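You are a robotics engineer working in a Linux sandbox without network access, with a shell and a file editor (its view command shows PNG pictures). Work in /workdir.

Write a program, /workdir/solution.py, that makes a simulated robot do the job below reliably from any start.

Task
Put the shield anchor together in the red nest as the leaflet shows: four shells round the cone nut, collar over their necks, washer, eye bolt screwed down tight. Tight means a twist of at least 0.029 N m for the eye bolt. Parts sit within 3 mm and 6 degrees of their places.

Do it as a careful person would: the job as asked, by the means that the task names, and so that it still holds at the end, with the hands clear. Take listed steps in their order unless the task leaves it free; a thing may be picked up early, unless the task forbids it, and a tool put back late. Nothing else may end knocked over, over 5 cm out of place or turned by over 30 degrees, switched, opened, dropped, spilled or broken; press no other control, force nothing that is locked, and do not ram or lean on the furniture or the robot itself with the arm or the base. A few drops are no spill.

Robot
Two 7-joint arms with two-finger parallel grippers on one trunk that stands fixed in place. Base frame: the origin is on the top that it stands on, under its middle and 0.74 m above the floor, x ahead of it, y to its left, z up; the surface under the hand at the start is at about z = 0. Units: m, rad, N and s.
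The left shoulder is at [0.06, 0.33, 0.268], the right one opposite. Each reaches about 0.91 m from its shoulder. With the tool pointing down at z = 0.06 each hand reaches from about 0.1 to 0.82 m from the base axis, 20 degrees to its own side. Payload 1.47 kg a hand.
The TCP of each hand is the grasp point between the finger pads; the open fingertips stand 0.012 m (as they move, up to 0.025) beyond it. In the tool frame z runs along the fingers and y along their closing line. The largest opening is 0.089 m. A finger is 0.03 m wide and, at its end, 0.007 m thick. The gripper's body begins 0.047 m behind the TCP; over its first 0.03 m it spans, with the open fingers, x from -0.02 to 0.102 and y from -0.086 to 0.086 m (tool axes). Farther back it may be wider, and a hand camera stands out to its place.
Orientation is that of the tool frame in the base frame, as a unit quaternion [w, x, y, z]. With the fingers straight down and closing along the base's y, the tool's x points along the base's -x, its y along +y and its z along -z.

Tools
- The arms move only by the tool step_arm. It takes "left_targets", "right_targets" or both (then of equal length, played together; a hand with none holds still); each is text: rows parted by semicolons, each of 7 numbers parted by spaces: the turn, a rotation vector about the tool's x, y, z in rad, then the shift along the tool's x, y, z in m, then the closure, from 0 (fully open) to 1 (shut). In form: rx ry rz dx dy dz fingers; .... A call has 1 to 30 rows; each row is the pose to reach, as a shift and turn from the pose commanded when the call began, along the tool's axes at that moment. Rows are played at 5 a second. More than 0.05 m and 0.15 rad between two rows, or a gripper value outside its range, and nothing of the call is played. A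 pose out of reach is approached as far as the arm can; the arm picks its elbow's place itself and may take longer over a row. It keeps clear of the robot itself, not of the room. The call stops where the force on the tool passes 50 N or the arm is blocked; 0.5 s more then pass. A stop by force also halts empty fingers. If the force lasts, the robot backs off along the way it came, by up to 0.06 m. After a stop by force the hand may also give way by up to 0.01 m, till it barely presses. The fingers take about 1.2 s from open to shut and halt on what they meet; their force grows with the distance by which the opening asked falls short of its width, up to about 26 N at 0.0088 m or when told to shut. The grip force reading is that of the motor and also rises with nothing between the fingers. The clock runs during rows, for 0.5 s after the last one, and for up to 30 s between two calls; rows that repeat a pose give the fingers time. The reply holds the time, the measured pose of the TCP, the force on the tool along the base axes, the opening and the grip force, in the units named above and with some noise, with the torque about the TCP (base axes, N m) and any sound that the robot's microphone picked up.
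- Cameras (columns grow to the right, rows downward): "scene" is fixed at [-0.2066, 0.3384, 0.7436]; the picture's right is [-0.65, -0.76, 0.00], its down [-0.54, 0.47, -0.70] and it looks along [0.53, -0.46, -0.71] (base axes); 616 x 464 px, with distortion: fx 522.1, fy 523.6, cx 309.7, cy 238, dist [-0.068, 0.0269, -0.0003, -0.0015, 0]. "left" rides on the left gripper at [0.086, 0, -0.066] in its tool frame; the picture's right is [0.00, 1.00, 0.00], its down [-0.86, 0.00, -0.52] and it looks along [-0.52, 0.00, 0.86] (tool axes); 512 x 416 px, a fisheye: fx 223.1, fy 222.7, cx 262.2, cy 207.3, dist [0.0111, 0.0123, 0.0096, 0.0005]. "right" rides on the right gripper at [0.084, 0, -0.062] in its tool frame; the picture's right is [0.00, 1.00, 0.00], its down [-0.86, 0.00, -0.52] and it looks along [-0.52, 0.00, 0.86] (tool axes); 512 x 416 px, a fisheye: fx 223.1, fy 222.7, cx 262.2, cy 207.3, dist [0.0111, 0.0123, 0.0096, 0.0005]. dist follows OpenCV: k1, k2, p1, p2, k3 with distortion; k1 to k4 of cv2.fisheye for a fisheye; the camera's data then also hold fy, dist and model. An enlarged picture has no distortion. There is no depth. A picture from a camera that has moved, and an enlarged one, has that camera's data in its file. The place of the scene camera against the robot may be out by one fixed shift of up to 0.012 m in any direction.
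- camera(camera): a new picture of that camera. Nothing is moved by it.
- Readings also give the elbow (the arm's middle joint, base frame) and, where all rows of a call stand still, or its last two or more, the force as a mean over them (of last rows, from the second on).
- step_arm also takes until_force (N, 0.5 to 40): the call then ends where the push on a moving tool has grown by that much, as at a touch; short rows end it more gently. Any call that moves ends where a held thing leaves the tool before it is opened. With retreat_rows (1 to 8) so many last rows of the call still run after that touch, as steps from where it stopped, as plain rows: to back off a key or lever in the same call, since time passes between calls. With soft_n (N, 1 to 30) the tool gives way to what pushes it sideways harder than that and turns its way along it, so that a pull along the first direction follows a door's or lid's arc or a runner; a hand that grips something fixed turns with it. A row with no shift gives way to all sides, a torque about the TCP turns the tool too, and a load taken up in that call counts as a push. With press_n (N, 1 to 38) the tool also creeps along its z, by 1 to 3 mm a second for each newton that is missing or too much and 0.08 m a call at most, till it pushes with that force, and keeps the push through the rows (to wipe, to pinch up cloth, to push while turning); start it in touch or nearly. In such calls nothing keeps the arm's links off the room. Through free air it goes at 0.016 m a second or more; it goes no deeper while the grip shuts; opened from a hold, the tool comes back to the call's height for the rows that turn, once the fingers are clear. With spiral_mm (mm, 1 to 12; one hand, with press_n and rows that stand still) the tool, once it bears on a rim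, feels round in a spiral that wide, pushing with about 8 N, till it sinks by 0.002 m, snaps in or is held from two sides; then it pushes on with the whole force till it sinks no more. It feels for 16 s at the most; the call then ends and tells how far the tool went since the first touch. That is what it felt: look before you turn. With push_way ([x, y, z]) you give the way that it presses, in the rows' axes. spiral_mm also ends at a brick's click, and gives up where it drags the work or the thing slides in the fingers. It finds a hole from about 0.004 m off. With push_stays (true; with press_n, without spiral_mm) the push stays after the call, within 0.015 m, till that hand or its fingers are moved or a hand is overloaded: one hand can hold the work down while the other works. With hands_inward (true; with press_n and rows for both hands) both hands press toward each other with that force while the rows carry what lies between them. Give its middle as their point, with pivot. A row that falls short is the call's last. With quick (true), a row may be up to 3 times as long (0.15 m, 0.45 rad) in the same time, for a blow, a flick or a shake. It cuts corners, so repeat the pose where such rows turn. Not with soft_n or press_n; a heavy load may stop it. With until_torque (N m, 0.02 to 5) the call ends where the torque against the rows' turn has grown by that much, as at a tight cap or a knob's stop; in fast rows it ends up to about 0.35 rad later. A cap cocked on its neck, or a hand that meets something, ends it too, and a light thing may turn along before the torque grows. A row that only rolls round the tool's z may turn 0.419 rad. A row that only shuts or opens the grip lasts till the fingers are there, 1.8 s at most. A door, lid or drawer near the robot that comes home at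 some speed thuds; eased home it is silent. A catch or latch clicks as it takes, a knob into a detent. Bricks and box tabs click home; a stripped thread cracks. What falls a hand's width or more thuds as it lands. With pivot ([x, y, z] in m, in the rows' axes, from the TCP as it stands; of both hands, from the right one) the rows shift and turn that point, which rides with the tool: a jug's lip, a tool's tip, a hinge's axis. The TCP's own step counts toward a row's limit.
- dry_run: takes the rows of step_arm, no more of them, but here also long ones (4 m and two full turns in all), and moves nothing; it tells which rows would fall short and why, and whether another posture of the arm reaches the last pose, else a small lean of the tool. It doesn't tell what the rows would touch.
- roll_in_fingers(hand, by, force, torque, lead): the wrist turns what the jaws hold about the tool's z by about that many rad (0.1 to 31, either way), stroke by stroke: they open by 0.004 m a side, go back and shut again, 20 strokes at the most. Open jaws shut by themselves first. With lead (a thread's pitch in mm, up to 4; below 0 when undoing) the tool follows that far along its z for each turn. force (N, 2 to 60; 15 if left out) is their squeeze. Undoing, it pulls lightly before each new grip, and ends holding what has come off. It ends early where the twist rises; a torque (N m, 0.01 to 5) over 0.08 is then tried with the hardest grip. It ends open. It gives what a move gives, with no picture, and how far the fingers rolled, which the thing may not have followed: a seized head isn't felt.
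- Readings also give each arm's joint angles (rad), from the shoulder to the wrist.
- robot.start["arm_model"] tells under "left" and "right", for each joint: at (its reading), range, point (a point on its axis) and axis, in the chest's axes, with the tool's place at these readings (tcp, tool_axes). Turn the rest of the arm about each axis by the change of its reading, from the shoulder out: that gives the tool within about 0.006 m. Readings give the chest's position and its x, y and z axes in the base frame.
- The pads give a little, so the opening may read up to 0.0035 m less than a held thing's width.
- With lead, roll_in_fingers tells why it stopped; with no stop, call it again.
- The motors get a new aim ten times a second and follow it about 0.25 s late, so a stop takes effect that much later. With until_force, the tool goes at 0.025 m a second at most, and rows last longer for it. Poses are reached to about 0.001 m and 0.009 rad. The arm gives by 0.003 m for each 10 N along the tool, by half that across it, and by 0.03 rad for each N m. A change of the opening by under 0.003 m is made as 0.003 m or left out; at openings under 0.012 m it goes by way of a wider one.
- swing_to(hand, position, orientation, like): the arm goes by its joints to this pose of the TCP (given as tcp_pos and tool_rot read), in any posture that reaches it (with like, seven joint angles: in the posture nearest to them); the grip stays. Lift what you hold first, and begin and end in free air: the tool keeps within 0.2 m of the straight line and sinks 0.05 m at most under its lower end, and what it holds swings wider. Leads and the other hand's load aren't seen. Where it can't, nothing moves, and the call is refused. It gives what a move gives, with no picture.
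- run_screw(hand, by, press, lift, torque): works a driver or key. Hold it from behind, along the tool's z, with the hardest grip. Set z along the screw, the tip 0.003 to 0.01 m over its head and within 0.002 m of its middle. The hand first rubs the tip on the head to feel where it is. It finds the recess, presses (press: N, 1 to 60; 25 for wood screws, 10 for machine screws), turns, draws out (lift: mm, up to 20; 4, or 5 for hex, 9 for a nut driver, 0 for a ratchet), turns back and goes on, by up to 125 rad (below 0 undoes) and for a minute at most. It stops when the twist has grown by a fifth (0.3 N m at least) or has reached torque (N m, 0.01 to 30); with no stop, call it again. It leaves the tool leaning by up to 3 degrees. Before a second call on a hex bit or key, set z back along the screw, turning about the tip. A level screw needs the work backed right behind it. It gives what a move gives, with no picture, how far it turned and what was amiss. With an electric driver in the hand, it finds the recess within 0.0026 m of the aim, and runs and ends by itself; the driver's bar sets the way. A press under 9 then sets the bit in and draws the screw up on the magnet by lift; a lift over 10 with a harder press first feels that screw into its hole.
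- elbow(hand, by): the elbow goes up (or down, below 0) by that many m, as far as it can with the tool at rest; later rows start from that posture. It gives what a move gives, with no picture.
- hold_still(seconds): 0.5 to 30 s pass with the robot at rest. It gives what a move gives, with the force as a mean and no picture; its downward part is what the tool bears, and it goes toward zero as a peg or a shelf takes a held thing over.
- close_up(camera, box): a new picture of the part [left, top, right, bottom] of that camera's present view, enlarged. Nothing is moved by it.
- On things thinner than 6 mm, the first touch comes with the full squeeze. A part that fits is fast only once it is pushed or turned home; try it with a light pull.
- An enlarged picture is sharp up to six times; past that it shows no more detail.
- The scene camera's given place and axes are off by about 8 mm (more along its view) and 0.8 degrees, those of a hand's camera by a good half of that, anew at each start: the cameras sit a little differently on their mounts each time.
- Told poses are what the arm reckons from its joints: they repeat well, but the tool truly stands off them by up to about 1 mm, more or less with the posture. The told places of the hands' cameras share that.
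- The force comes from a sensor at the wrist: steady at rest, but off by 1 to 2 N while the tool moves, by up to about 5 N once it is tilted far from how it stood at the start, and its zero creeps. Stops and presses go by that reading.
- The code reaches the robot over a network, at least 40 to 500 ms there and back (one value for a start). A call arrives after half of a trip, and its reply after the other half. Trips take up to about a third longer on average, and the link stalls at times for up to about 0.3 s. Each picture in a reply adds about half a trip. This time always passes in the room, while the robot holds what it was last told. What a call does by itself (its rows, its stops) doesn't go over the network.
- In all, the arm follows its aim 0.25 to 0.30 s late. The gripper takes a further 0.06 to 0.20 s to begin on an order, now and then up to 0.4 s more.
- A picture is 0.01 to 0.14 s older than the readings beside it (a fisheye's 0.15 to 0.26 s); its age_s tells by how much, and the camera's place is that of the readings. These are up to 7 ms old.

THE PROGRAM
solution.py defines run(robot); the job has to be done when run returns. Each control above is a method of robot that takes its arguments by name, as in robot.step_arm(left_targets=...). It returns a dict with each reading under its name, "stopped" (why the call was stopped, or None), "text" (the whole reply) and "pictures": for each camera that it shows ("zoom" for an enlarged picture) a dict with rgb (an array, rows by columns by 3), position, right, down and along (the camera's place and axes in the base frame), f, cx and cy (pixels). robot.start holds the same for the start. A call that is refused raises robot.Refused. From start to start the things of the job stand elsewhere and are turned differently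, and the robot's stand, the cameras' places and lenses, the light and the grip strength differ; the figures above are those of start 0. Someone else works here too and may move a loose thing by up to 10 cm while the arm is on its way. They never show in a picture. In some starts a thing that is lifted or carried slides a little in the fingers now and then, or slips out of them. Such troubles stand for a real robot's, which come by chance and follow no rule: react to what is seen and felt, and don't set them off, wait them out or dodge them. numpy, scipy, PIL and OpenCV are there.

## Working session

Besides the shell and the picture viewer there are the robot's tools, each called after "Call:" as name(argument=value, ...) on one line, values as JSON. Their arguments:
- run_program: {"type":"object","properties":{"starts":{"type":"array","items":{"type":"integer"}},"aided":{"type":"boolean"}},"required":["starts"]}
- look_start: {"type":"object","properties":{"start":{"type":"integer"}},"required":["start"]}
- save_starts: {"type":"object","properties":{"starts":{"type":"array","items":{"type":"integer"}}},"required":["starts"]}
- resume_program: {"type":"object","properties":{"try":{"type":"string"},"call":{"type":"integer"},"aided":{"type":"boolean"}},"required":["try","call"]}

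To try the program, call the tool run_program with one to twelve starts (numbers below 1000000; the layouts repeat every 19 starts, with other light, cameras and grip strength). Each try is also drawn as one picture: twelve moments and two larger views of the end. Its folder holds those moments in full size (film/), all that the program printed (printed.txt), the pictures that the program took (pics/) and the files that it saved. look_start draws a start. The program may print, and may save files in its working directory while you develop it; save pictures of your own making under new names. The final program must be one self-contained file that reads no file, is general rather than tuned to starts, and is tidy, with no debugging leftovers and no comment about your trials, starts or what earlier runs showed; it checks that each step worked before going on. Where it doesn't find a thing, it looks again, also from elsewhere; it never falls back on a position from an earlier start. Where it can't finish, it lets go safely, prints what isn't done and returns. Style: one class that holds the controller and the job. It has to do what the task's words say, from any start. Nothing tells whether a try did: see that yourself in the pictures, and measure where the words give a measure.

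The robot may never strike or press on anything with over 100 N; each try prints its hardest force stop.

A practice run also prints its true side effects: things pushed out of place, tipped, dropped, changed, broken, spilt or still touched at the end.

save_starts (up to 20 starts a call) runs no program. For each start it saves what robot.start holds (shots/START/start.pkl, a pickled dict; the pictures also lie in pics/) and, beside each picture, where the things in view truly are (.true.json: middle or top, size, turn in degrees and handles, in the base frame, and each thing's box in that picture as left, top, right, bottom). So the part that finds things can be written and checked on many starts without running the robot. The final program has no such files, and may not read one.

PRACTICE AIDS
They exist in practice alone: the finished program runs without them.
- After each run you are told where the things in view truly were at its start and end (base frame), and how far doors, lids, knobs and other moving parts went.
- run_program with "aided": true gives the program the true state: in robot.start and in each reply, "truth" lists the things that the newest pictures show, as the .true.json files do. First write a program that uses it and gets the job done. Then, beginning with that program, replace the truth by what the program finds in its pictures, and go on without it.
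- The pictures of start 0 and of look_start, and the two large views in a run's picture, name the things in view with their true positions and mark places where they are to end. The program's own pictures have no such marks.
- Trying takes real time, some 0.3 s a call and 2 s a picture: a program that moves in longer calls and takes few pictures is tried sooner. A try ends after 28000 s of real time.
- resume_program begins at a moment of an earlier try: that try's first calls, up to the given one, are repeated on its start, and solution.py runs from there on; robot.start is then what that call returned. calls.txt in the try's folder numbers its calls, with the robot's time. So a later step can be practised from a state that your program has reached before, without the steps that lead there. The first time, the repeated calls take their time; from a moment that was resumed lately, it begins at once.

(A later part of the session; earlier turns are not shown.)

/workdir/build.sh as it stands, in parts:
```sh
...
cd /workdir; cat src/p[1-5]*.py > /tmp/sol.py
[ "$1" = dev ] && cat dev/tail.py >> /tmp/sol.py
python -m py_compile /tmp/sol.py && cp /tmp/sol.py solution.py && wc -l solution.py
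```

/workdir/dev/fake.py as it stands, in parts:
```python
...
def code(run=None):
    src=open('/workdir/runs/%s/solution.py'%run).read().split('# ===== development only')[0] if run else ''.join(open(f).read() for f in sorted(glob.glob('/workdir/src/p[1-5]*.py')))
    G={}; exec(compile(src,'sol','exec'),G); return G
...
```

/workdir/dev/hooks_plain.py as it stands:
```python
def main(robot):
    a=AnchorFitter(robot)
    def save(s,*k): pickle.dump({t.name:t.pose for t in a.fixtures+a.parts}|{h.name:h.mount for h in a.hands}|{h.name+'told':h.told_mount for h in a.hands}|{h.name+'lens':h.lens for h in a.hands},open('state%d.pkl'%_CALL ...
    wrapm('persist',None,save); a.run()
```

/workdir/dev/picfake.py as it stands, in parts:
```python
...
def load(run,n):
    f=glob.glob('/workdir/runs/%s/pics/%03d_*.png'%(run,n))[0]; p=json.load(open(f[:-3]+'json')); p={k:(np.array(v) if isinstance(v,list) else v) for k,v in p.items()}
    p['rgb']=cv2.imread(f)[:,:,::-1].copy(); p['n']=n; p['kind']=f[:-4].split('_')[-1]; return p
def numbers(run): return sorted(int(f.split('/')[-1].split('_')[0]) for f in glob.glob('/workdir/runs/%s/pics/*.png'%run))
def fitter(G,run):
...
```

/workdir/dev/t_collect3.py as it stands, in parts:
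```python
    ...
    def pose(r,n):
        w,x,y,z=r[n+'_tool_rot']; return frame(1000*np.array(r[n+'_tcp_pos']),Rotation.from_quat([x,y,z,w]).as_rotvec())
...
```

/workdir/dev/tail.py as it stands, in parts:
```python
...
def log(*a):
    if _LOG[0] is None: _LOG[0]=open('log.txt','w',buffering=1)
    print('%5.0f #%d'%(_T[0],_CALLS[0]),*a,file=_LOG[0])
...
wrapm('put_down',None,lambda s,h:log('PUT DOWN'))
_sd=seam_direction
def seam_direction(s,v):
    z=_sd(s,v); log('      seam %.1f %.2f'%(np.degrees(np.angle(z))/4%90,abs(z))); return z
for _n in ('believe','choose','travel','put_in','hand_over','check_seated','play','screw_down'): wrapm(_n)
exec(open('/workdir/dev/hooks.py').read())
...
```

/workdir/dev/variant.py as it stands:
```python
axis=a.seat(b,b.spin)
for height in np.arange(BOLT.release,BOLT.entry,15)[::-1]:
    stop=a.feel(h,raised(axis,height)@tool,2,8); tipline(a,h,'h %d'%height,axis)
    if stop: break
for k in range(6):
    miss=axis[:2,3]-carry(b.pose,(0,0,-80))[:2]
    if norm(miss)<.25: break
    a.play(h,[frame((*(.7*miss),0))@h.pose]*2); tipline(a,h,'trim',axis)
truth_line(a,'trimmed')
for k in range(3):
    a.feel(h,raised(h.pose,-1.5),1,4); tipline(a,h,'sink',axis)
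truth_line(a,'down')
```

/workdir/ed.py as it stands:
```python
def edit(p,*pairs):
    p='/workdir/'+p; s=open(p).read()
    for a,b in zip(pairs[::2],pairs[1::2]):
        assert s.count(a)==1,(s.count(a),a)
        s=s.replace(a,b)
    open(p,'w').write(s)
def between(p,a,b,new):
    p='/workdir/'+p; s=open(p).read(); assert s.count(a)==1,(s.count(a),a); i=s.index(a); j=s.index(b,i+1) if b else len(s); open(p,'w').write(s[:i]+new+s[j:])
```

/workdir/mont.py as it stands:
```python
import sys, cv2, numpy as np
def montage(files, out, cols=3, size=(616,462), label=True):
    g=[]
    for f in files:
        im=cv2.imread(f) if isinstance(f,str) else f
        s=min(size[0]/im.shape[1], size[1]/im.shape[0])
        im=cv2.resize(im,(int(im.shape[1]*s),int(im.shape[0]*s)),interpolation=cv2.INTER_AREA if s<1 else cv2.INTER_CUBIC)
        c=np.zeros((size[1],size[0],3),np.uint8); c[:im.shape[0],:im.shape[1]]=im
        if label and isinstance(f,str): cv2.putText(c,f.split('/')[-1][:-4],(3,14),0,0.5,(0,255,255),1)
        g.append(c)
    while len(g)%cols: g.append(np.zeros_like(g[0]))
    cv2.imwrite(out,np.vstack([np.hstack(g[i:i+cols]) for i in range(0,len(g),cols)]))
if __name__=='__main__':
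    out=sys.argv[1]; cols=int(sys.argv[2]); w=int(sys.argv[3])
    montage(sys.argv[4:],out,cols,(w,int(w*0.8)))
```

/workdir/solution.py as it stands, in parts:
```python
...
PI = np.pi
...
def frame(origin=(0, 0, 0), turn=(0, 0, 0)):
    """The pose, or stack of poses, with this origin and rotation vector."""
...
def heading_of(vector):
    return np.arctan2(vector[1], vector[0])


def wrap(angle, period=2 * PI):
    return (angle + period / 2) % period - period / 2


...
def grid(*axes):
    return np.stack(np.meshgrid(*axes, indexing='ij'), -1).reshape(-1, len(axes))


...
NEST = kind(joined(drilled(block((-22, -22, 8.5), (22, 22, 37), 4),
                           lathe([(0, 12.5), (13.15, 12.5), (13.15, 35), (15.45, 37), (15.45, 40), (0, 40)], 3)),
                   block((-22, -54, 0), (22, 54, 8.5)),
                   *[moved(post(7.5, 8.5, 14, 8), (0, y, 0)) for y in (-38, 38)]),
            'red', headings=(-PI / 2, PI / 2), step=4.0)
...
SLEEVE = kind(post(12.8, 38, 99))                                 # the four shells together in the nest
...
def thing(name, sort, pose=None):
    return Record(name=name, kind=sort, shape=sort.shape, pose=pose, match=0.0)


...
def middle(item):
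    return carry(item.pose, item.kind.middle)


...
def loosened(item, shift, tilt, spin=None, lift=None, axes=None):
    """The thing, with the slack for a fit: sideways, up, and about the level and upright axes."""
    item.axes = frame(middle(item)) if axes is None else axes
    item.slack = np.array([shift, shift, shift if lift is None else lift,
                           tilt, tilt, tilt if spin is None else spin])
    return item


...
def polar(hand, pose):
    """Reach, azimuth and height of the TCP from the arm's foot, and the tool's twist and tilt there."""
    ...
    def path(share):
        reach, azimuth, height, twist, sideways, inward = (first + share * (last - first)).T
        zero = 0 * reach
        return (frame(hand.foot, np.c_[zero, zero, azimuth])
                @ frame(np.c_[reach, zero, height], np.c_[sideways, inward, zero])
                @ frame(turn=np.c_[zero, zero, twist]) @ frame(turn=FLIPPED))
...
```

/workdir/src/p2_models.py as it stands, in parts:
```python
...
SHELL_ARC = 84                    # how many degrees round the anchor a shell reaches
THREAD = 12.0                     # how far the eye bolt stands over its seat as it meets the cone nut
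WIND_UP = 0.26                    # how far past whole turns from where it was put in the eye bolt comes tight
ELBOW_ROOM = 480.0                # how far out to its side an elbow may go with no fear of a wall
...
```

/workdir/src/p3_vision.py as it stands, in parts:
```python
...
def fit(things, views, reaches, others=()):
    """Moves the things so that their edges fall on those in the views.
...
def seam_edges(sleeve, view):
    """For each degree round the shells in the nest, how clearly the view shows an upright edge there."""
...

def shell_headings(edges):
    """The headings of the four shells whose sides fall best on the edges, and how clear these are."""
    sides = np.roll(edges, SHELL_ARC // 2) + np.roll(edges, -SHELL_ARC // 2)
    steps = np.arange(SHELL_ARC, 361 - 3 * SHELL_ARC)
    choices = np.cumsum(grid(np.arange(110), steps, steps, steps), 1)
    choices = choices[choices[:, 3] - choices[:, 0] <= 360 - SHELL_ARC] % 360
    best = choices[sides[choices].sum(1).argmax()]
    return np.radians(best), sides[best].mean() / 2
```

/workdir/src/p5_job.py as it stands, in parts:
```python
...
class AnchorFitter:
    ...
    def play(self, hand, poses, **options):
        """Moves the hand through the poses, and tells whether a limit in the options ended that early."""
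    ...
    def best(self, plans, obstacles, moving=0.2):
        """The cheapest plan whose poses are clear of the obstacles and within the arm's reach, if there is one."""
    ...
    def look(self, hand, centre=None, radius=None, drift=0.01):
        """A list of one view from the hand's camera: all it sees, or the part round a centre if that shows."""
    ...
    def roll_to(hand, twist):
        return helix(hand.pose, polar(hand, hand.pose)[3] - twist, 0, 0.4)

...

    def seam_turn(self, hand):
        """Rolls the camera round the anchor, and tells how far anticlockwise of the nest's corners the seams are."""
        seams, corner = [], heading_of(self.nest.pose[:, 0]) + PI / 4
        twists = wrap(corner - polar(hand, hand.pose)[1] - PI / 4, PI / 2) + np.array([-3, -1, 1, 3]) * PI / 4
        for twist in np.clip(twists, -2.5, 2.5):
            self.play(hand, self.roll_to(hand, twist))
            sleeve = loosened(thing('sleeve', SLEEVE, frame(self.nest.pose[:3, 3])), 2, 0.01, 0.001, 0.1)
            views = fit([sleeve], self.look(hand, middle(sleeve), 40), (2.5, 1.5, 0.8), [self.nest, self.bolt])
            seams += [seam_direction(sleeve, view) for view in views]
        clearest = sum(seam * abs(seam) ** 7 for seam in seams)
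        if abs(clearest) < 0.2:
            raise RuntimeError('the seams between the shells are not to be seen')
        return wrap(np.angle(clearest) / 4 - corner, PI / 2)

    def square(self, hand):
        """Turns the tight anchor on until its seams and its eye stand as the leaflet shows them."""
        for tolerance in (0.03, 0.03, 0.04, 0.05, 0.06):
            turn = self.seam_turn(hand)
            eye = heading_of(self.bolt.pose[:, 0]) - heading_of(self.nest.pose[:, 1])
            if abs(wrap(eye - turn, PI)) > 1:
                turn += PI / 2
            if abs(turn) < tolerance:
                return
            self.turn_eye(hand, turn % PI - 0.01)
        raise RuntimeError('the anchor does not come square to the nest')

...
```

```bash
cd /workdir && python - <<'EOF'
from ed import *
between('src/p3_vision.py','def shell_headings(',None,'''def sleeve_heading(edges):
    """The heading, up to quarter turns, that all four shells stand nearest to. They may stand unevenly, so each is
    put where its face holds the least of the edges."""
    faces = sum(np.roll(edges, shift) * min((44 - abs(shift)) / 6, 1) for shift in range(-43, 44))
    steps = np.arange(SHELL_ARC, 361 - 3 * SHELL_ARC)
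    choices = np.cumsum(grid(np.arange(steps[-1]), steps, steps, steps), 1)
    choices = choices[choices[:, 3] - choices[:, 0] <= 360 - SHELL_ARC]
    headings = choices[faces[choices % 360].sum(1).argmin()] - (0, 90, 180, 270)
    return np.radians(headings.min() + headings.max()) / 2


''')
between('src/p5_job.py','    def seam_turn(','    def square(','''    def seam_turn(self, hand):
        """Rolls the camera round the anchor, and tells how far anticlockwise of their places the shells are."""
        edges, side = np.zeros(360), heading_of(self.nest.pose[:, 0])
        twists = wrap(side - polar(hand, hand.pose)[1], PI / 2) + np.array([-3, -1, 1, 3]) * PI / 4
        for twist in np.clip(twists, -2.5, 2.5):
            self.play(hand, self.roll_to(hand, twist))
            sleeve = loosened(thing('sleeve', SLEEVE, frame(self.nest.pose[:3, 3])), 2, 0.01, 0.001, 0.1)
            for view in fit([sleeve], self.look(hand, middle(sleeve), 40), (2.5, 1.5, 0.8), [self.nest, self.bolt]):
                edges = np.maximum(edges, seam_edges(sleeve, view))
        if edges.max() < 0.25:
            raise RuntimeError('the seams between the shells are not to be seen')
        return wrap(sleeve_heading(edges) - side, PI / 2)

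''')
edit('dev/tail.py','''_sd=seam_direction
def seam_direction(s,v):
    z=_sd(s,v); log('      seam %.1f %.2f'%(np.degrees(np.angle(z))/4%90,abs(z))); return z
''','')
EOF
cat > /tmp/t.py <<'EOF'
import sys; sys.path.insert(0,'/workdir/dev')
from picfake import *
G=code(); globals().update({k:v for k,v in G.items() if not k.startswith('__')})
print([(f[-7:-4],round(float(np.degrees(wrap(sleeve_heading(pickle.load(open(f,'rb')).max(0)),PI/2))),1)) for f in sorted(glob.glob('/tmp/E_*.pkl'))])
# every squaring round of some runs, old against new
OLD=code('033_start140')
for run,xy in (('033_start140',(315,96)),('033_start150',(265,144))):
    a=fitter(G,run); N=[n for n in numbers(run)][-24:]
    groups=[N[i:i+4] for i in range(len(N)-3) if N[i+3]-N[i]==6 and N[i+1]-N[i]==2 and N[i+2]-N[i]==4]
    for ns in groups:
        E=[];Z=[]
        for n in ns:
            p=load(run,n); best=None
            for h in a.hands:
                v=view(G,a,h,p,.01); v.hands=[]; M=loosened(thing('',NEST,frame((*xy,0))),3,.001,.01,.5); fit([M],[v],(6,4.5,3,2,1.2))
                s=loosened(thing('',SLEEVE,frame(M.pose[:3,3])),2,.01,.001,.1); fit([s],[v],(2.5,1.5,.8),[M])
                if best is None or s.match+M.match>best[0]: best=(s.match+M.match,v,s)
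            E.append(seam_edges(best[2],best[1])); Z.append(OLD['seam_direction'](best[2],best[1]))
        print(run,ns,'old %.1f new %.1f max %.2f'%(np.degrees(wrap(np.angle(sum(z*abs(z)**7 for z in Z))/4-PI/4,PI/2)),np.degrees(wrap(sleeve_heading(np.max(E,0)),PI/2)),np.max(E)))
EOF
python /tmp/t.py; ./build.sh final && python dev/lint.py solution.py; awk 'length>120' solution.py
```

```text
[('100', 0.0), ('101', 4.0), ('102', 0.0), ('103', 3.0), ('104', -1.5), ('105', 1.5), ('106', 14.0), ('107', 31.0), ('108', -0.5), ('109', -0.5), ('110', 0.5), ('111', 1.0), ('140', -2.5), ('142', 0.0), ('143', -0.5), ('144', 0.0), ('145', -9.5), ('146', 0.0), ('147', 3.0), ('148', 0.5), ('150', 1.0)]
033_start140 [577, 579, 581, 583] old -29.5 new -29.0 max 0.76
033_start140 [589, 591, 593, 595] old 2.3 new 0.5 max 0.63
033_start140 [602, 604, 606, 608] old 2.7 new -1.0 max 0.69
033_start140 [614, 616, 618, 620] old 0.3 new -2.5 max 0.68
033_start150 [755, 757, 759, 761] old -12.6 new -11.0 max 0.61
033_start150 [768, 770, 772, 774] old 2.5 new 3.0 max 0.77
033_start150 [780, 782, 784, 786] old 0.7 new 1.0 max 0.64
1866 solution.py
unused local step block
unused local step ring
unused local points lambda
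unused local image nearest_edge
unused local across nearest_edge
unused local along nearest_edge
unused local others align
unused local without known
unused local views survey
unused local centre close_ups
unused local radius close_ups
unused local poses grip_plans
unused local cost grip_plans
unused local poses drag_out
unused local cost drag_out
unused local taken spins
unused globals {'run'}
unused methods {'__init__', 'run'}
long lines 0 max 120
```

```bash
cd /workdir && cp solution.py solution_040.py && rm -rf src_040 && cp -r src src_040 && cp dev/hooks_plain.py dev/hooks.py && tail -5 solution.py
```

```text
            print(f'The hands are not clear, since {trouble}.')


def run(robot):
    AnchorFitter(robot).run()
```

Call:
run_program(starts=[152,153,154,155,156,157,158,159,160,161,162,163])

```text
start 152: the program ran to its end; ended at 1081 s after 549 calls; force stops 0; side effects: none; picture: runs/040_start152/film.png
truly, at the start (base frame, m): cone nut middle [0.356, 0.028, 0.018], turned 122.0 degrees; shield shell middle [0.215, 0.192, 0.06], turned 153.0 degrees; shield shell middle [0.186, 0.135, 0.06], turned 153.0 degrees; shield shell middle [0.275, 0.161, 0.06], turned 153.0 degrees; shield shell middle [0.246, 0.104, 0.06], turned 153.0 degrees; shield collar middle [0.273, -0.291, 0.006], turned 164.0 degrees; thick washer middle [0.188, -0.175, 0.025], turned -109.0 degrees; eye bolt middle [0.338, -0.046, 0.018], turned -61.0 degrees; shield anchor leaflet middle [0.542, -0.075, 0.133], turned -88.0 degrees; eye bolt holder middle [0.233, -0.154, 0.029], turned -109.0 degrees; shell holder middle [0.23, 0.148, 0.019], turned -117.0 degrees
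truly, at the end (base frame, m): cone nut middle [0.265, -0.005, 0.03], turned -86.0 degrees; shield shell middle [0.256, -0.005, 0.063], turned 179.0 degrees; shield shell middle [0.265, -0.015, 0.063], turned -91.0 degrees; shield shell middle [0.275, -0.005, 0.063], turned 0.0 degrees; shield shell middle [0.265, 0.004, 0.063], turned 89.0 degrees; shield collar middle [0.265, -0.006, 0.105], turned -63.0 degrees; thick washer middle [0.265, -0.006, 0.112], turned 60.0 degrees; eye bolt middle [0.265, -0.005, 0.107], turned 90.0 degrees; eye bolt holder middle [0.233, -0.154, 0.029], turned -109.0 degrees; shell holder middle [0.23, 0.148, 0.019], turned -117.0 degrees
The shield anchor is together and its eye bolt is tight.

start 153: the program ran to its end; ended at 1083 s after 629 calls; force stops 0; side effects: none; picture: runs/040_start153/film.png
truly, at the start (base frame, m): cone nut middle [0.212, -0.008, 0.018], turned -147.0 degrees; shield shell middle [0.168, 0.205, 0.06], turned -169.0 degrees; shield shell middle [0.18, 0.142, 0.06], turned -169.0 degrees; shield shell middle [0.234, 0.217, 0.06], turned -169.0 degrees; shield shell middle [0.246, 0.155, 0.06], turned -169.0 degrees; shield collar middle [0.23, -0.26, 0.006], turned -143.0 degrees; thick washer middle [0.19, -0.15, 0.025], turned -95.0 degrees; eye bolt middle [0.445, -0.019, 0.018], turned 0.0 degrees; shield anchor leaflet middle [0.597, -0.058, 0.133], turned -90.0 degrees; eye bolt holder middle [0.228, -0.12, 0.029], turned -95.0 degrees; shell holder middle [0.207, 0.18, 0.019], turned -79.0 degrees
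truly, at the end (base frame, m): cone nut middle [0.315, -0.005, 0.03], turned 67.0 degrees; shield shell middle [0.325, -0.004, 0.063], turned 4.0 degrees; shield shell middle [0.315, -0.015, 0.063], turned -90.0 degrees; shield shell middle [0.306, -0.005, 0.063], turned 179.0 degrees; shield shell middle [0.315, 0.005, 0.063], turned 89.0 degrees; shield collar middle [0.315, -0.005, 0.105], turned 65.0 degrees; thick washer middle [0.315, -0.005, 0.112], turned 77.0 degrees; eye bolt middle [0.315, -0.005, 0.107], turned 91.0 degrees; shell holder middle [0.207, 0.176, 0.019], turned -78.0 degrees; eye bolt holder middle [0.228, -0.12, 0.029], turned -95.0 degrees
Trying again, since the shell 1 slipped out of the left hand.
The shield anchor is together and its eye bolt is tight.

start 154: the program ran to its end; ended at 1007 s after 551 calls; force stops 0; side effects: none; picture: runs/040_start154/film.png
truly, at the start (base frame, m): cone nut middle [0.393, 0.089, 0.018], turned -50.0 degrees; shield shell middle [0.269, 0.251, 0.06], turned -166.0 degrees; shield shell middle [0.284, 0.189, 0.06], turned -166.0 degrees; shield shell middle [0.334, 0.268, 0.06], turned -166.0 degrees; shield shell middle [0.35, 0.206, 0.06], turned -166.0 degrees; shield collar middle [0.22, -0.043, 0.006], turned -31.0 degrees; thick washer middle [0.358, -0.139, 0.025], turned -83.0 degrees; eye bolt middle [0.421, -0.2, 0.017], turned -73.0 degrees; shield anchor leaflet middle [0.618, -0.03, 0.133], turned -91.0 degrees; eye bolt holder middle [0.39, -0.101, 0.029], turned -83.0 degrees; shell holder middle [0.309, 0.228, 0.019], turned -76.0 degrees
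truly, at the end (base frame, m): cone nut middle [0.315, 0.045, 0.03], turned 108.0 degrees; shield shell middle [0.325, 0.046, 0.063], turned 3.0 degrees; shield shell middle [0.315, 0.036, 0.063], turned -93.0 degrees; shield shell middle [0.306, 0.045, 0.063], turned 180.0 degrees; shield shell middle [0.315, 0.054, 0.063], turned 89.0 degrees; shield collar middle [0.315, 0.045, 0.105], turned 156.0 degrees; thick washer middle [0.315, 0.045, 0.112], turned -35.0 degrees; eye bolt middle [0.315, 0.045, 0.107], turned 88.0 degrees; shell holder middle [0.309, 0.228, 0.019], turned -76.0 degrees; eye bolt holder middle [0.39, -0.101, 0.029], turned -83.0 degrees; folded red t-shirt middle [0.259, -0.742, 0.029], turned -89.0 degrees; folded red t-shirt middle [0.266, -0.739, 0.009], turned -91.0 degrees
The shield anchor is together and its eye bolt is tight.

start 155: the program ran to its end; ended at 1172 s after 601 calls; force stops 0; side effects: none; picture: runs/040_start155/film.png
truly, at the start (base frame, m): cone nut middle [0.372, 0.006, 0.018], turned 165.0 degrees; shield shell middle [0.356, 0.21, 0.06], turned 178.0 degrees; shield shell middle [0.353, 0.146, 0.06], turned 178.0 degrees; shield shell middle [0.424, 0.208, 0.06], turned 178.0 degrees; shield shell middle [0.421, 0.144, 0.06], turned 178.0 degrees; shield collar middle [0.279, -0.044, 0.006], turned 60.0 degrees; thick washer middle [0.253, -0.226, 0.025], turned -75.0 degrees; eye bolt middle [0.434, -0.203, 0.018], turned 1.0 degrees; shield anchor leaflet middle [0.611, 0.029, 0.133], turned -92.0 degrees; eye bolt holder middle [0.279, -0.184, 0.029], turned -75.0 degrees; shell holder middle [0.388, 0.177, 0.019], turned -92.0 degrees
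truly, at the end (base frame, m): cone nut middle [0.315, 0.045, 0.03], turned -168.0 degrees; shield shell middle [0.325, 0.046, 0.063], turned 3.0 degrees; shield shell middle [0.315, 0.036, 0.063], turned -91.0 degrees; shield shell middle [0.306, 0.046, 0.063], turned 179.0 degrees; shield shell middle [0.315, 0.055, 0.063], turned 90.0 degrees; shield collar middle [0.315, 0.046, 0.105], turned -63.0 degrees; thick washer middle [0.315, 0.046, 0.112], turned 71.0 degrees; eye bolt middle [0.315, 0.045, 0.107], turned -94.0 degrees; eye bolt holder middle [0.279, -0.184, 0.029], turned -75.0 degrees; shell holder middle [0.388, 0.177, 0.019], turned -92.0 degrees; folded red t-shirt middle [0.259, -0.742, 0.029], turned -89.0 degrees; folded red t-shirt middle [0.266, -0.739, 0.009], turned -91.0 degrees
Trying again, since the cone nut is not where it was.
The shield anchor is together and its eye bolt is tight.

start 156: the program ran to its end; ended at 1535 s after 861 calls; force stops 0; side effects: none; picture: runs/040_start156/film.png
truly, at the start (base frame, m): cone nut middle [0.4, -0.014, 0.018], turned -37.0 degrees; shield shell middle [0.356, 0.205, 0.06], turned 149.0 degrees; shield shell middle [0.324, 0.15, 0.06], turned 149.0 degrees; shield shell middle [0.415, 0.17, 0.06], turned 149.0 degrees; shield shell middle [0.382, 0.115, 0.06], turned 149.0 degrees; shield collar middle [0.098, -0.06, 0.006], turned 23.0 degrees; thick washer middle [0.185, -0.17, 0.025], turned -58.0 degrees; eye bolt middle [0.068, -0.132, 0.018], turned -131.0 degrees; shell holder middle [0.369, 0.16, 0.019], turned -121.0 degrees; shield anchor leaflet middle [0.598, -0.036, 0.133], turned -85.0 degrees; eye bolt holder middle [0.198, -0.122, 0.029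], turned -58.0 degrees
truly, at the end (base frame, m): shield shell middle [0.315, -0.015, 0.063], turned -87.0 degrees; shield shell middle [0.325, -0.005, 0.063], turned 1.0 degrees; shield shell middle [0.316, 0.004, 0.063], turned 88.0 degrees; shield shell middle [0.306, -0.006, 0.063], turned -177.0 degrees; shield collar middle [0.315, -0.006, 0.105], turned -159.0 degrees; thick washer middle [0.315, -0.006, 0.112], turned 72.0 degrees; eye bolt middle [0.315, -0.005, 0.107], turned -94.0 degrees; shell holder middle [0.369, 0.16, 0.019], turned -121.0 degrees; eye bolt holder middle [0.198, -0.122, 0.029], turned -58.0 degrees
Trying again, since the shell 1 slipped out of the left hand.
Trying again, since the shell 1 slipped out of the left hand.
Trying again, since the eye bolt slipped out of the right hand.
Trying again, since the eye bolt slipped out of the right hand.
The shield anchor is together and its eye bolt is tight.

start 157: the program ran to its end; ended at 1206 s after 649 calls; force stops 0; side effects: none; picture: runs/040_start157/film.png
truly, at the start (base frame, m): cone nut middle [0.322, -0.385, 0.011], turned 117.0 degrees; shield shell middle [0.359, 0.106, 0.06], turned -170.0 degrees; shield shell middle [0.369, 0.042, 0.06], turned -170.0 degrees; shield shell middle [0.426, 0.117, 0.06], turned -170.0 degrees; shield shell middle [0.436, 0.054, 0.06], turned -170.0 degrees; shield collar middle [0.236, 0.07, 0.006], turned -127.0 degrees; thick washer middle [0.315, -0.261, 0.025], turned -107.0 degrees; eye bolt middle [0.299, -0.145, 0.018], turned 175.0 degrees; shield anchor leaflet middle [0.611, 0.003, 0.133], turned -93.0 degrees; shell holder middle [0.397, 0.08, 0.019], turned -80.0 degrees; eye bolt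 holder middle [0.359, -0.239, 0.029], turned -107.0 degrees
truly, at the end (base frame, m): cone nut middle [0.315, -0.005, 0.03], turned -16.0 degrees; shield shell middle [0.325, -0.005, 0.063], turned 0.0 degrees; shield shell middle [0.315, -0.014, 0.063], turned -88.0 degrees; shield shell middle [0.306, -0.006, 0.063], turned -176.0 degrees; shield shell middle [0.315, 0.004, 0.063], turned 89.0 degrees; shield collar middle [0.315, -0.005, 0.105], turned 172.0 degrees; thick washer middle [0.315, -0.005, 0.112], turned -8.0 degrees; eye bolt middle [0.315, -0.005, 0.107], turned 90.0 degrees; eye bolt holder middle [0.359, -0.239, 0.029], turned -107.0 degrees
Trying again, since the shell 4 slipped out of the right hand.
The shield anchor is together and its eye bolt is tight.

start 158: the program ran to its end; ended at 1031 s after 554 calls; force stops 0; side effects: none; picture: runs/040_start158/film.png
truly, at the start (base frame, m): cone nut middle [0.306, 0.013, 0.018], turned -175.0 degrees; shield shell middle [0.158, 0.21, 0.06], turned -169.0 degrees; shield shell middle [0.17, 0.147, 0.06], turned -169.0 degrees; shield shell middle [0.225, 0.223, 0.06], turned -169.0 degrees; shield shell middle [0.237, 0.16, 0.06], turned -169.0 degrees; shield collar middle [0.249, -0.029, 0.006], turned 50.0 degrees; thick washer middle [0.367, -0.177, 0.025], turned -77.0 degrees; eye bolt middle [0.251, -0.105, 0.018], turned 49.0 degrees; shield anchor leaflet middle [0.594, -0.017, 0.133], turned -88.0 degrees; eye bolt holder middle [0.394, -0.136, 0.029], turned -77.0 degrees; shell holder middle [0.197, 0.185, 0.019], turned -79.0 degrees
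truly, at the end (base frame, m): cone nut middle [0.315, 0.095, 0.03], turned 172.0 degrees; shield shell middle [0.324, 0.095, 0.063], turned 0.0 degrees; shield shell middle [0.315, 0.086, 0.063], turned -90.0 degrees; shield shell middle [0.306, 0.096, 0.063], turned 180.0 degrees; shield shell middle [0.315, 0.105, 0.063], turned 90.0 degrees; shield collar middle [0.315, 0.095, 0.105], turned -69.0 degrees; thick washer middle [0.315, 0.095, 0.112], turned -45.0 degrees; eye bolt middle [0.315, 0.095, 0.107], turned 85.0 degrees; shell holder middle [0.199, 0.182, 0.019], turned -78.0 degrees; folded red t-shirt middle [0.259, -0.692, 0.029], turned -89.0 degrees; folded red t-shirt middle [0.266, -0.689, 0.009], turned -91.0 degrees; eye bolt holder middle [0.394, -0.136, 0.029], turned -77.0 degrees
The shield anchor is together and its eye bolt is tight.

start 159: the program ran to its end; ended at 1117 s after 587 calls; force stops 0; side effects: none; picture: runs/040_start159/film.png
truly, at the start (base frame, m): cone nut middle [0.243, -0.196, 0.018], turned -142.0 degrees; shield shell middle [0.322, 0.309, 0.06], turned -156.0 degrees; shield shell middle [0.348, 0.251, 0.06], turned -156.0 degrees; shield shell middle [0.384, 0.337, 0.06], turned -156.0 degrees; shield shell middle [0.41, 0.279, 0.06], turned -156.0 degrees; shield collar middle [0.153, 0.185, 0.006], turned -103.0 degrees; thick washer middle [0.255, -0.054, 0.025], turned -103.0 degrees; eye bolt middle [0.173, 0.026, 0.018], turned 32.0 degrees; shield anchor leaflet middle [0.541, -0.119, 0.133], turned -79.0 degrees; shell holder middle [0.366, 0.294, 0.019], turned -66.0 degrees; eye bolt holder middle [0.298, -0.028, 0.029], turned -103.0 degrees
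truly, at the end (base frame, m): cone nut middle [0.315, 0.095, 0.03], turned 53.0 degrees; shield shell middle [0.324, 0.095, 0.063], turned 1.0 degrees; shield shell middle [0.315, 0.086, 0.063], turned -91.0 degrees; shield shell middle [0.305, 0.096, 0.063], turned 179.0 degrees; shield shell middle [0.315, 0.105, 0.063], turned 90.0 degrees; shield collar middle [0.315, 0.095, 0.105], turned -95.0 degrees; thick washer middle [0.315, 0.095, 0.112], turned 74.0 degrees; eye bolt middle [0.315, 0.095, 0.107], turned 84.0 degrees; shell holder middle [0.365, 0.294, 0.019], turned -66.0 degrees; folded red t-shirt middle [0.259, -0.692, 0.029], turned -89.0 degrees; folded red t-shirt middle [0.266, -0.689, 0.009], turned -91.0 degrees; shield anchor leaflet middle [0.541, -0.119, 0.133], turned -79.0 degrees
Trying again, since no hand has a clear way there.
The shield anchor is together and its eye bolt is tight.

start 160: the program ran to its end; ended at 1026 s after 545 calls; force stops 0; side effects: none; picture: runs/040_start160/film.png
truly, at the start (base frame, m): cone nut middle [0.198, 0.144, 0.018], turned 37.0 degrees; shield shell middle [0.35, 0.264, 0.06], turned -145.0 degrees; shield shell middle [0.386, 0.212, 0.06], turned -145.0 degrees; shield shell middle [0.406, 0.303, 0.06], turned -145.0 degrees; shield shell middle [0.442, 0.25, 0.06], turned -145.0 degrees; shield collar middle [0.261, 0.078, 0.006], turned -137.0 degrees; thick washer middle [0.232, -0.169, 0.025], turned -65.0 degrees; eye bolt middle [0.378, 0.061, 0.018], turned -35.0 degrees; shield anchor leaflet middle [0.602, 0.042, 0.133], turned -89.0 degrees; shell holder middle [0.396, 0.257, 0.019], turned -55.0 degrees; eye bolt holder middle [0.251, -0.123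, 0.029], turned -65.0 degrees
truly, at the end (base frame, m): cone nut middle [0.315, 0.095, 0.03], turned 42.0 degrees; shield shell middle [0.325, 0.095, 0.063], turned 3.0 degrees; shield shell middle [0.315, 0.085, 0.063], turned -89.0 degrees; shield shell middle [0.306, 0.094, 0.063], turned -180.0 degrees; shield shell middle [0.316, 0.104, 0.063], turned 88.0 degrees; shield collar middle [0.315, 0.095, 0.105], turned 112.0 degrees; thick washer middle [0.315, 0.095, 0.112], turned 76.0 degrees; eye bolt middle [0.315, 0.095, 0.107], turned 87.0 degrees; shell holder middle [0.395, 0.257, 0.019], turned -56.0 degrees; folded red t-shirt middle [0.259, -0.692, 0.029], turned -89.0 degrees; eye bolt holder middle [0.251, -0.123, 0.029], turned -65.0 degrees; folded red t-shirt middle [0.266, -0.689, 0.009], turned -91.0 degrees
The shield anchor is together and its eye bolt is tight.

start 161: the program ran to its end; ended at 1023 s after 581 calls; force stops 0; side effects: none; picture: runs/040_start161/film.png
truly, at the start (base frame, m): cone nut middle [0.43, 0.047, 0.018], turned 81.0 degrees; shield shell middle [0.3, 0.249, 0.06], turned 165.0 degrees; shield shell middle [0.284, 0.187, 0.06], turned 165.0 degrees; shield shell middle [0.366, 0.232, 0.06], turned 165.0 degrees; shield shell middle [0.349, 0.17, 0.06], turned 165.0 degrees; shield collar middle [0.368, -0.1, 0.006], turned 69.0 degrees; thick washer middle [0.151, -0.138, 0.025], turned -103.0 degrees; eye bolt middle [0.091, -0.151, 0.018], turned -21.0 degrees; shield anchor leaflet middle [0.588, -0.001, 0.133], turned -93.0 degrees; shell holder middle [0.325, 0.21, 0.019], turned -105.0 degrees; eye bolt holder middle [0.193, -0.113, 0.029], turned -103.0 degrees
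truly, at the end (base frame, m): cone nut middle [0.315, -0.005, 0.03], turned 78.0 degrees; shield shell middle [0.306, -0.005, 0.063], turned -179.0 degrees; shield shell middle [0.315, 0.005, 0.063], turned 88.0 degrees; shield shell middle [0.324, -0.005, 0.063], turned 1.0 degrees; shield shell middle [0.315, -0.014, 0.063], turned -90.0 degrees; shield collar middle [0.314, -0.005, 0.105], turned -21.0 degrees; thick washer middle [0.314, -0.005, 0.112], turned -106.0 degrees; eye bolt middle [0.315, -0.005, 0.107], turned 87.0 degrees; shell holder middle [0.325, 0.21, 0.019], turned -105.0 degrees; eye bolt holder middle [0.193, -0.113, 0.029], turned -103.0 degrees
The shield anchor is together and its eye bolt is tight.

start 162: the program ran to its end; ended at 984 s after 563 calls; force stops 0; side effects: none; picture: runs/040_start162/film.png
truly, at the start (base frame, m): cone nut middle [0.443, -0.194, 0.018], turned -83.0 degrees; shield shell middle [0.212, 0.191, 0.06], turned 162.0 degrees; shield shell middle [0.192, 0.13, 0.06], turned 162.0 degrees; shield shell middle [0.277, 0.17, 0.06], turned 162.0 degrees; shield shell middle [0.257, 0.109, 0.06], turned 162.0 degrees; shield collar middle [0.393, 0.006, 0.006], turned 164.0 degrees; thick washer middle [0.199, -0.157, 0.025], turned -80.0 degrees; eye bolt middle [0.114, -0.065, 0.018], turned -8.0 degrees; shield anchor leaflet middle [0.581, -0.128, 0.133], turned -91.0 degrees; eye bolt holder middle [0.229, -0.117, 0.029], turned -80.0 degrees; shell holder middle [0.234, 0.15, 0.019], turned -108.0 degrees
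truly, at the end (base frame, m): cone nut middle [0.315, -0.005, 0.03], turned -78.0 degrees; shield shell middle [0.324, -0.005, 0.063], turned 0.0 degrees; shield shell middle [0.305, -0.005, 0.063], turned 180.0 degrees; shield shell middle [0.314, -0.014, 0.063], turned -92.0 degrees; shield shell middle [0.314, 0.004, 0.063], turned 92.0 degrees; shield collar middle [0.314, -0.004, 0.105], turned -148.0 degrees; thick washer middle [0.315, -0.004, 0.112], turned 74.0 degrees; eye bolt middle [0.315, -0.005, 0.107], turned 82.0 degrees; shell holder middle [0.234, 0.15, 0.019], turned -108.0 degrees; eye bolt holder middle [0.229, -0.117, 0.029], turned -80.0 degrees
The shield anchor is together and its eye bolt is tight.

start 163: the program ran to its end; ended at 1004 s after 557 calls; force stops 0; side effects: none; picture: runs/040_start163/film.png
truly, at the start (base frame, m): cone nut middle [0.302, -0.295, 0.018], turned -146.0 degrees; shield shell middle [0.304, 0.282, 0.06], turned 160.0 degrees; shield shell middle [0.282, 0.222, 0.06], turned 160.0 degrees; shield shell middle [0.367, 0.259, 0.06], turned 160.0 degrees; shield shell middle [0.346, 0.198, 0.06], turned 160.0 degrees; shield collar middle [0.216, 0.03, 0.006], turned -116.0 degrees; thick washer middle [0.172, -0.161, 0.025], turned -60.0 degrees; eye bolt middle [0.39, 0.108, 0.018], turned 146.0 degrees; shield anchor leaflet middle [0.606, -0.054, 0.133], turned -90.0 degrees; shell holder middle [0.324, 0.24, 0.019], turned -110.0 degrees; eye bolt holder middle [0.186, -0.114, 0.029], turned -60.0 degrees
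truly, at the end (base frame, m): cone nut middle [0.315, -0.005, 0.03], turned -114.0 degrees; shield shell middle [0.306, -0.005, 0.063], turned -179.0 degrees; shield shell middle [0.325, -0.005, 0.063], turned 1.0 degrees; shield shell middle [0.315, 0.004, 0.063], turned 89.0 degrees; shield shell middle [0.315, -0.015, 0.063], turned -89.0 degrees; shield collar middle [0.316, -0.005, 0.105], turned -88.0 degrees; thick washer middle [0.316, -0.005, 0.112], turned 73.0 degrees; eye bolt middle [0.315, -0.005, 0.107], turned -94.0 degrees; shell holder middle [0.324, 0.24, 0.019], turned -110.0 degrees; eye bolt holder middle [0.186, -0.114, 0.029], turned -60.0 degrees
The shield anchor is together and its eye bolt is tight.
```

```bash
cd /workdir && cmp solution.py solution_040.py && ls runs/040_start152/film | tail -5 && python mont.py v/a.png 4 480 $(for s in 152 153 154 155 156 157 158 159 160 161 162 163; do ls runs/040_start$s/pics/*_zoom.png | sort -t/ -k4 -n | tail -2 | head -1; done)
```

```text
07_485s.png
08_671s.png
09_828s.png
10_968s.png
11_1081s.png
```

View /workdir/runs/040_start156/film.png

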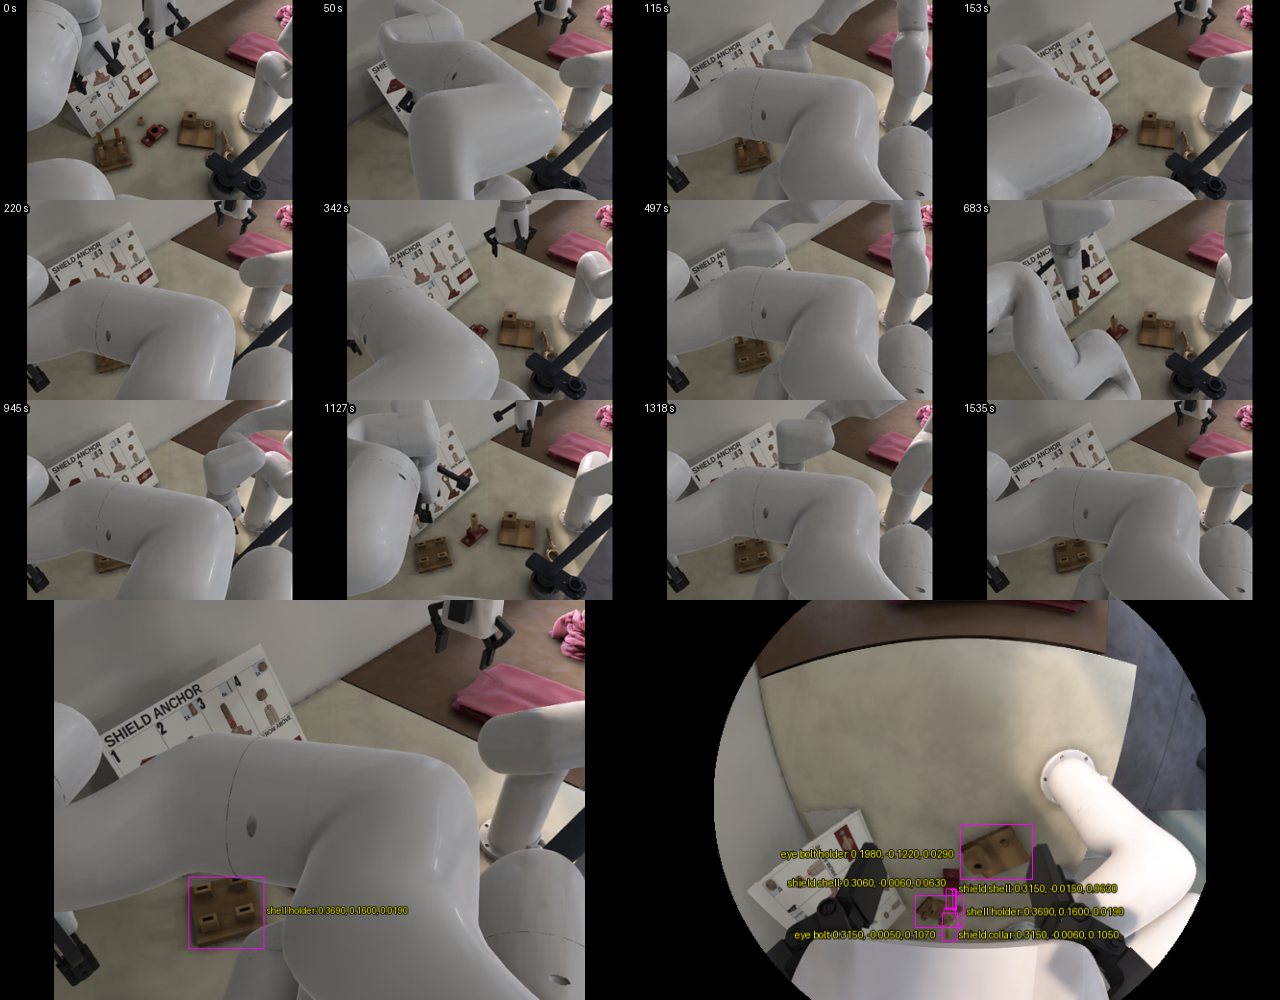

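View /workdir/v/a.png

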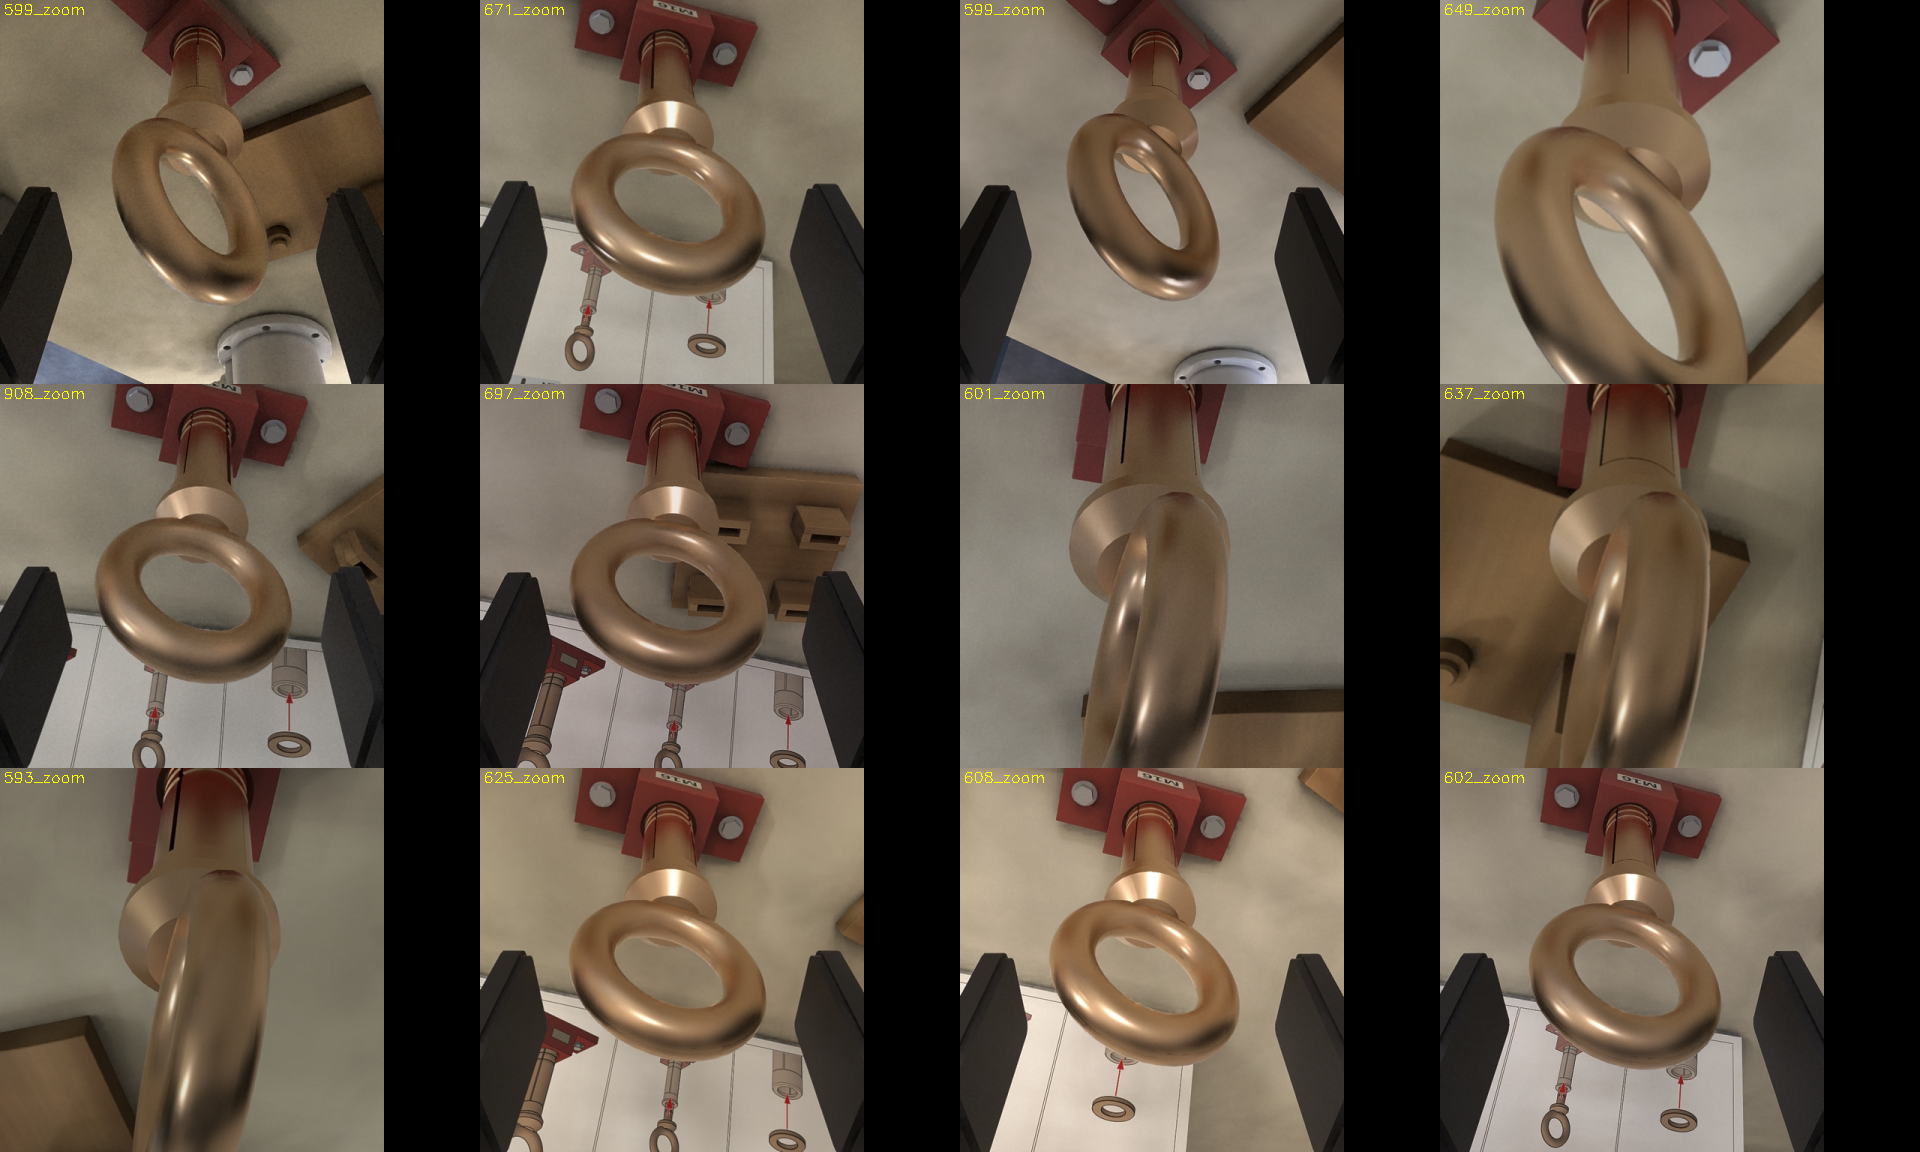

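```bash
cd /workdir && sed -i 's/^WIND_UP = 0.26 /WIND_UP = 0.32 /' src/p2_models.py && ./build.sh final && diff solution_040.py solution.py; cp solution.py solution_041.py; grep -nE "open\(|pickle|import os|truth|debug|start [0-9]" solution.py
```

```text
1866 solution.py
193c193
< WIND_UP = 0.26                    # how far past whole turns from where it was put in the eye bolt comes tight
---
> WIND_UP = 0.32                    # how far past whole turns from where it was put in the eye bolt comes tight
```

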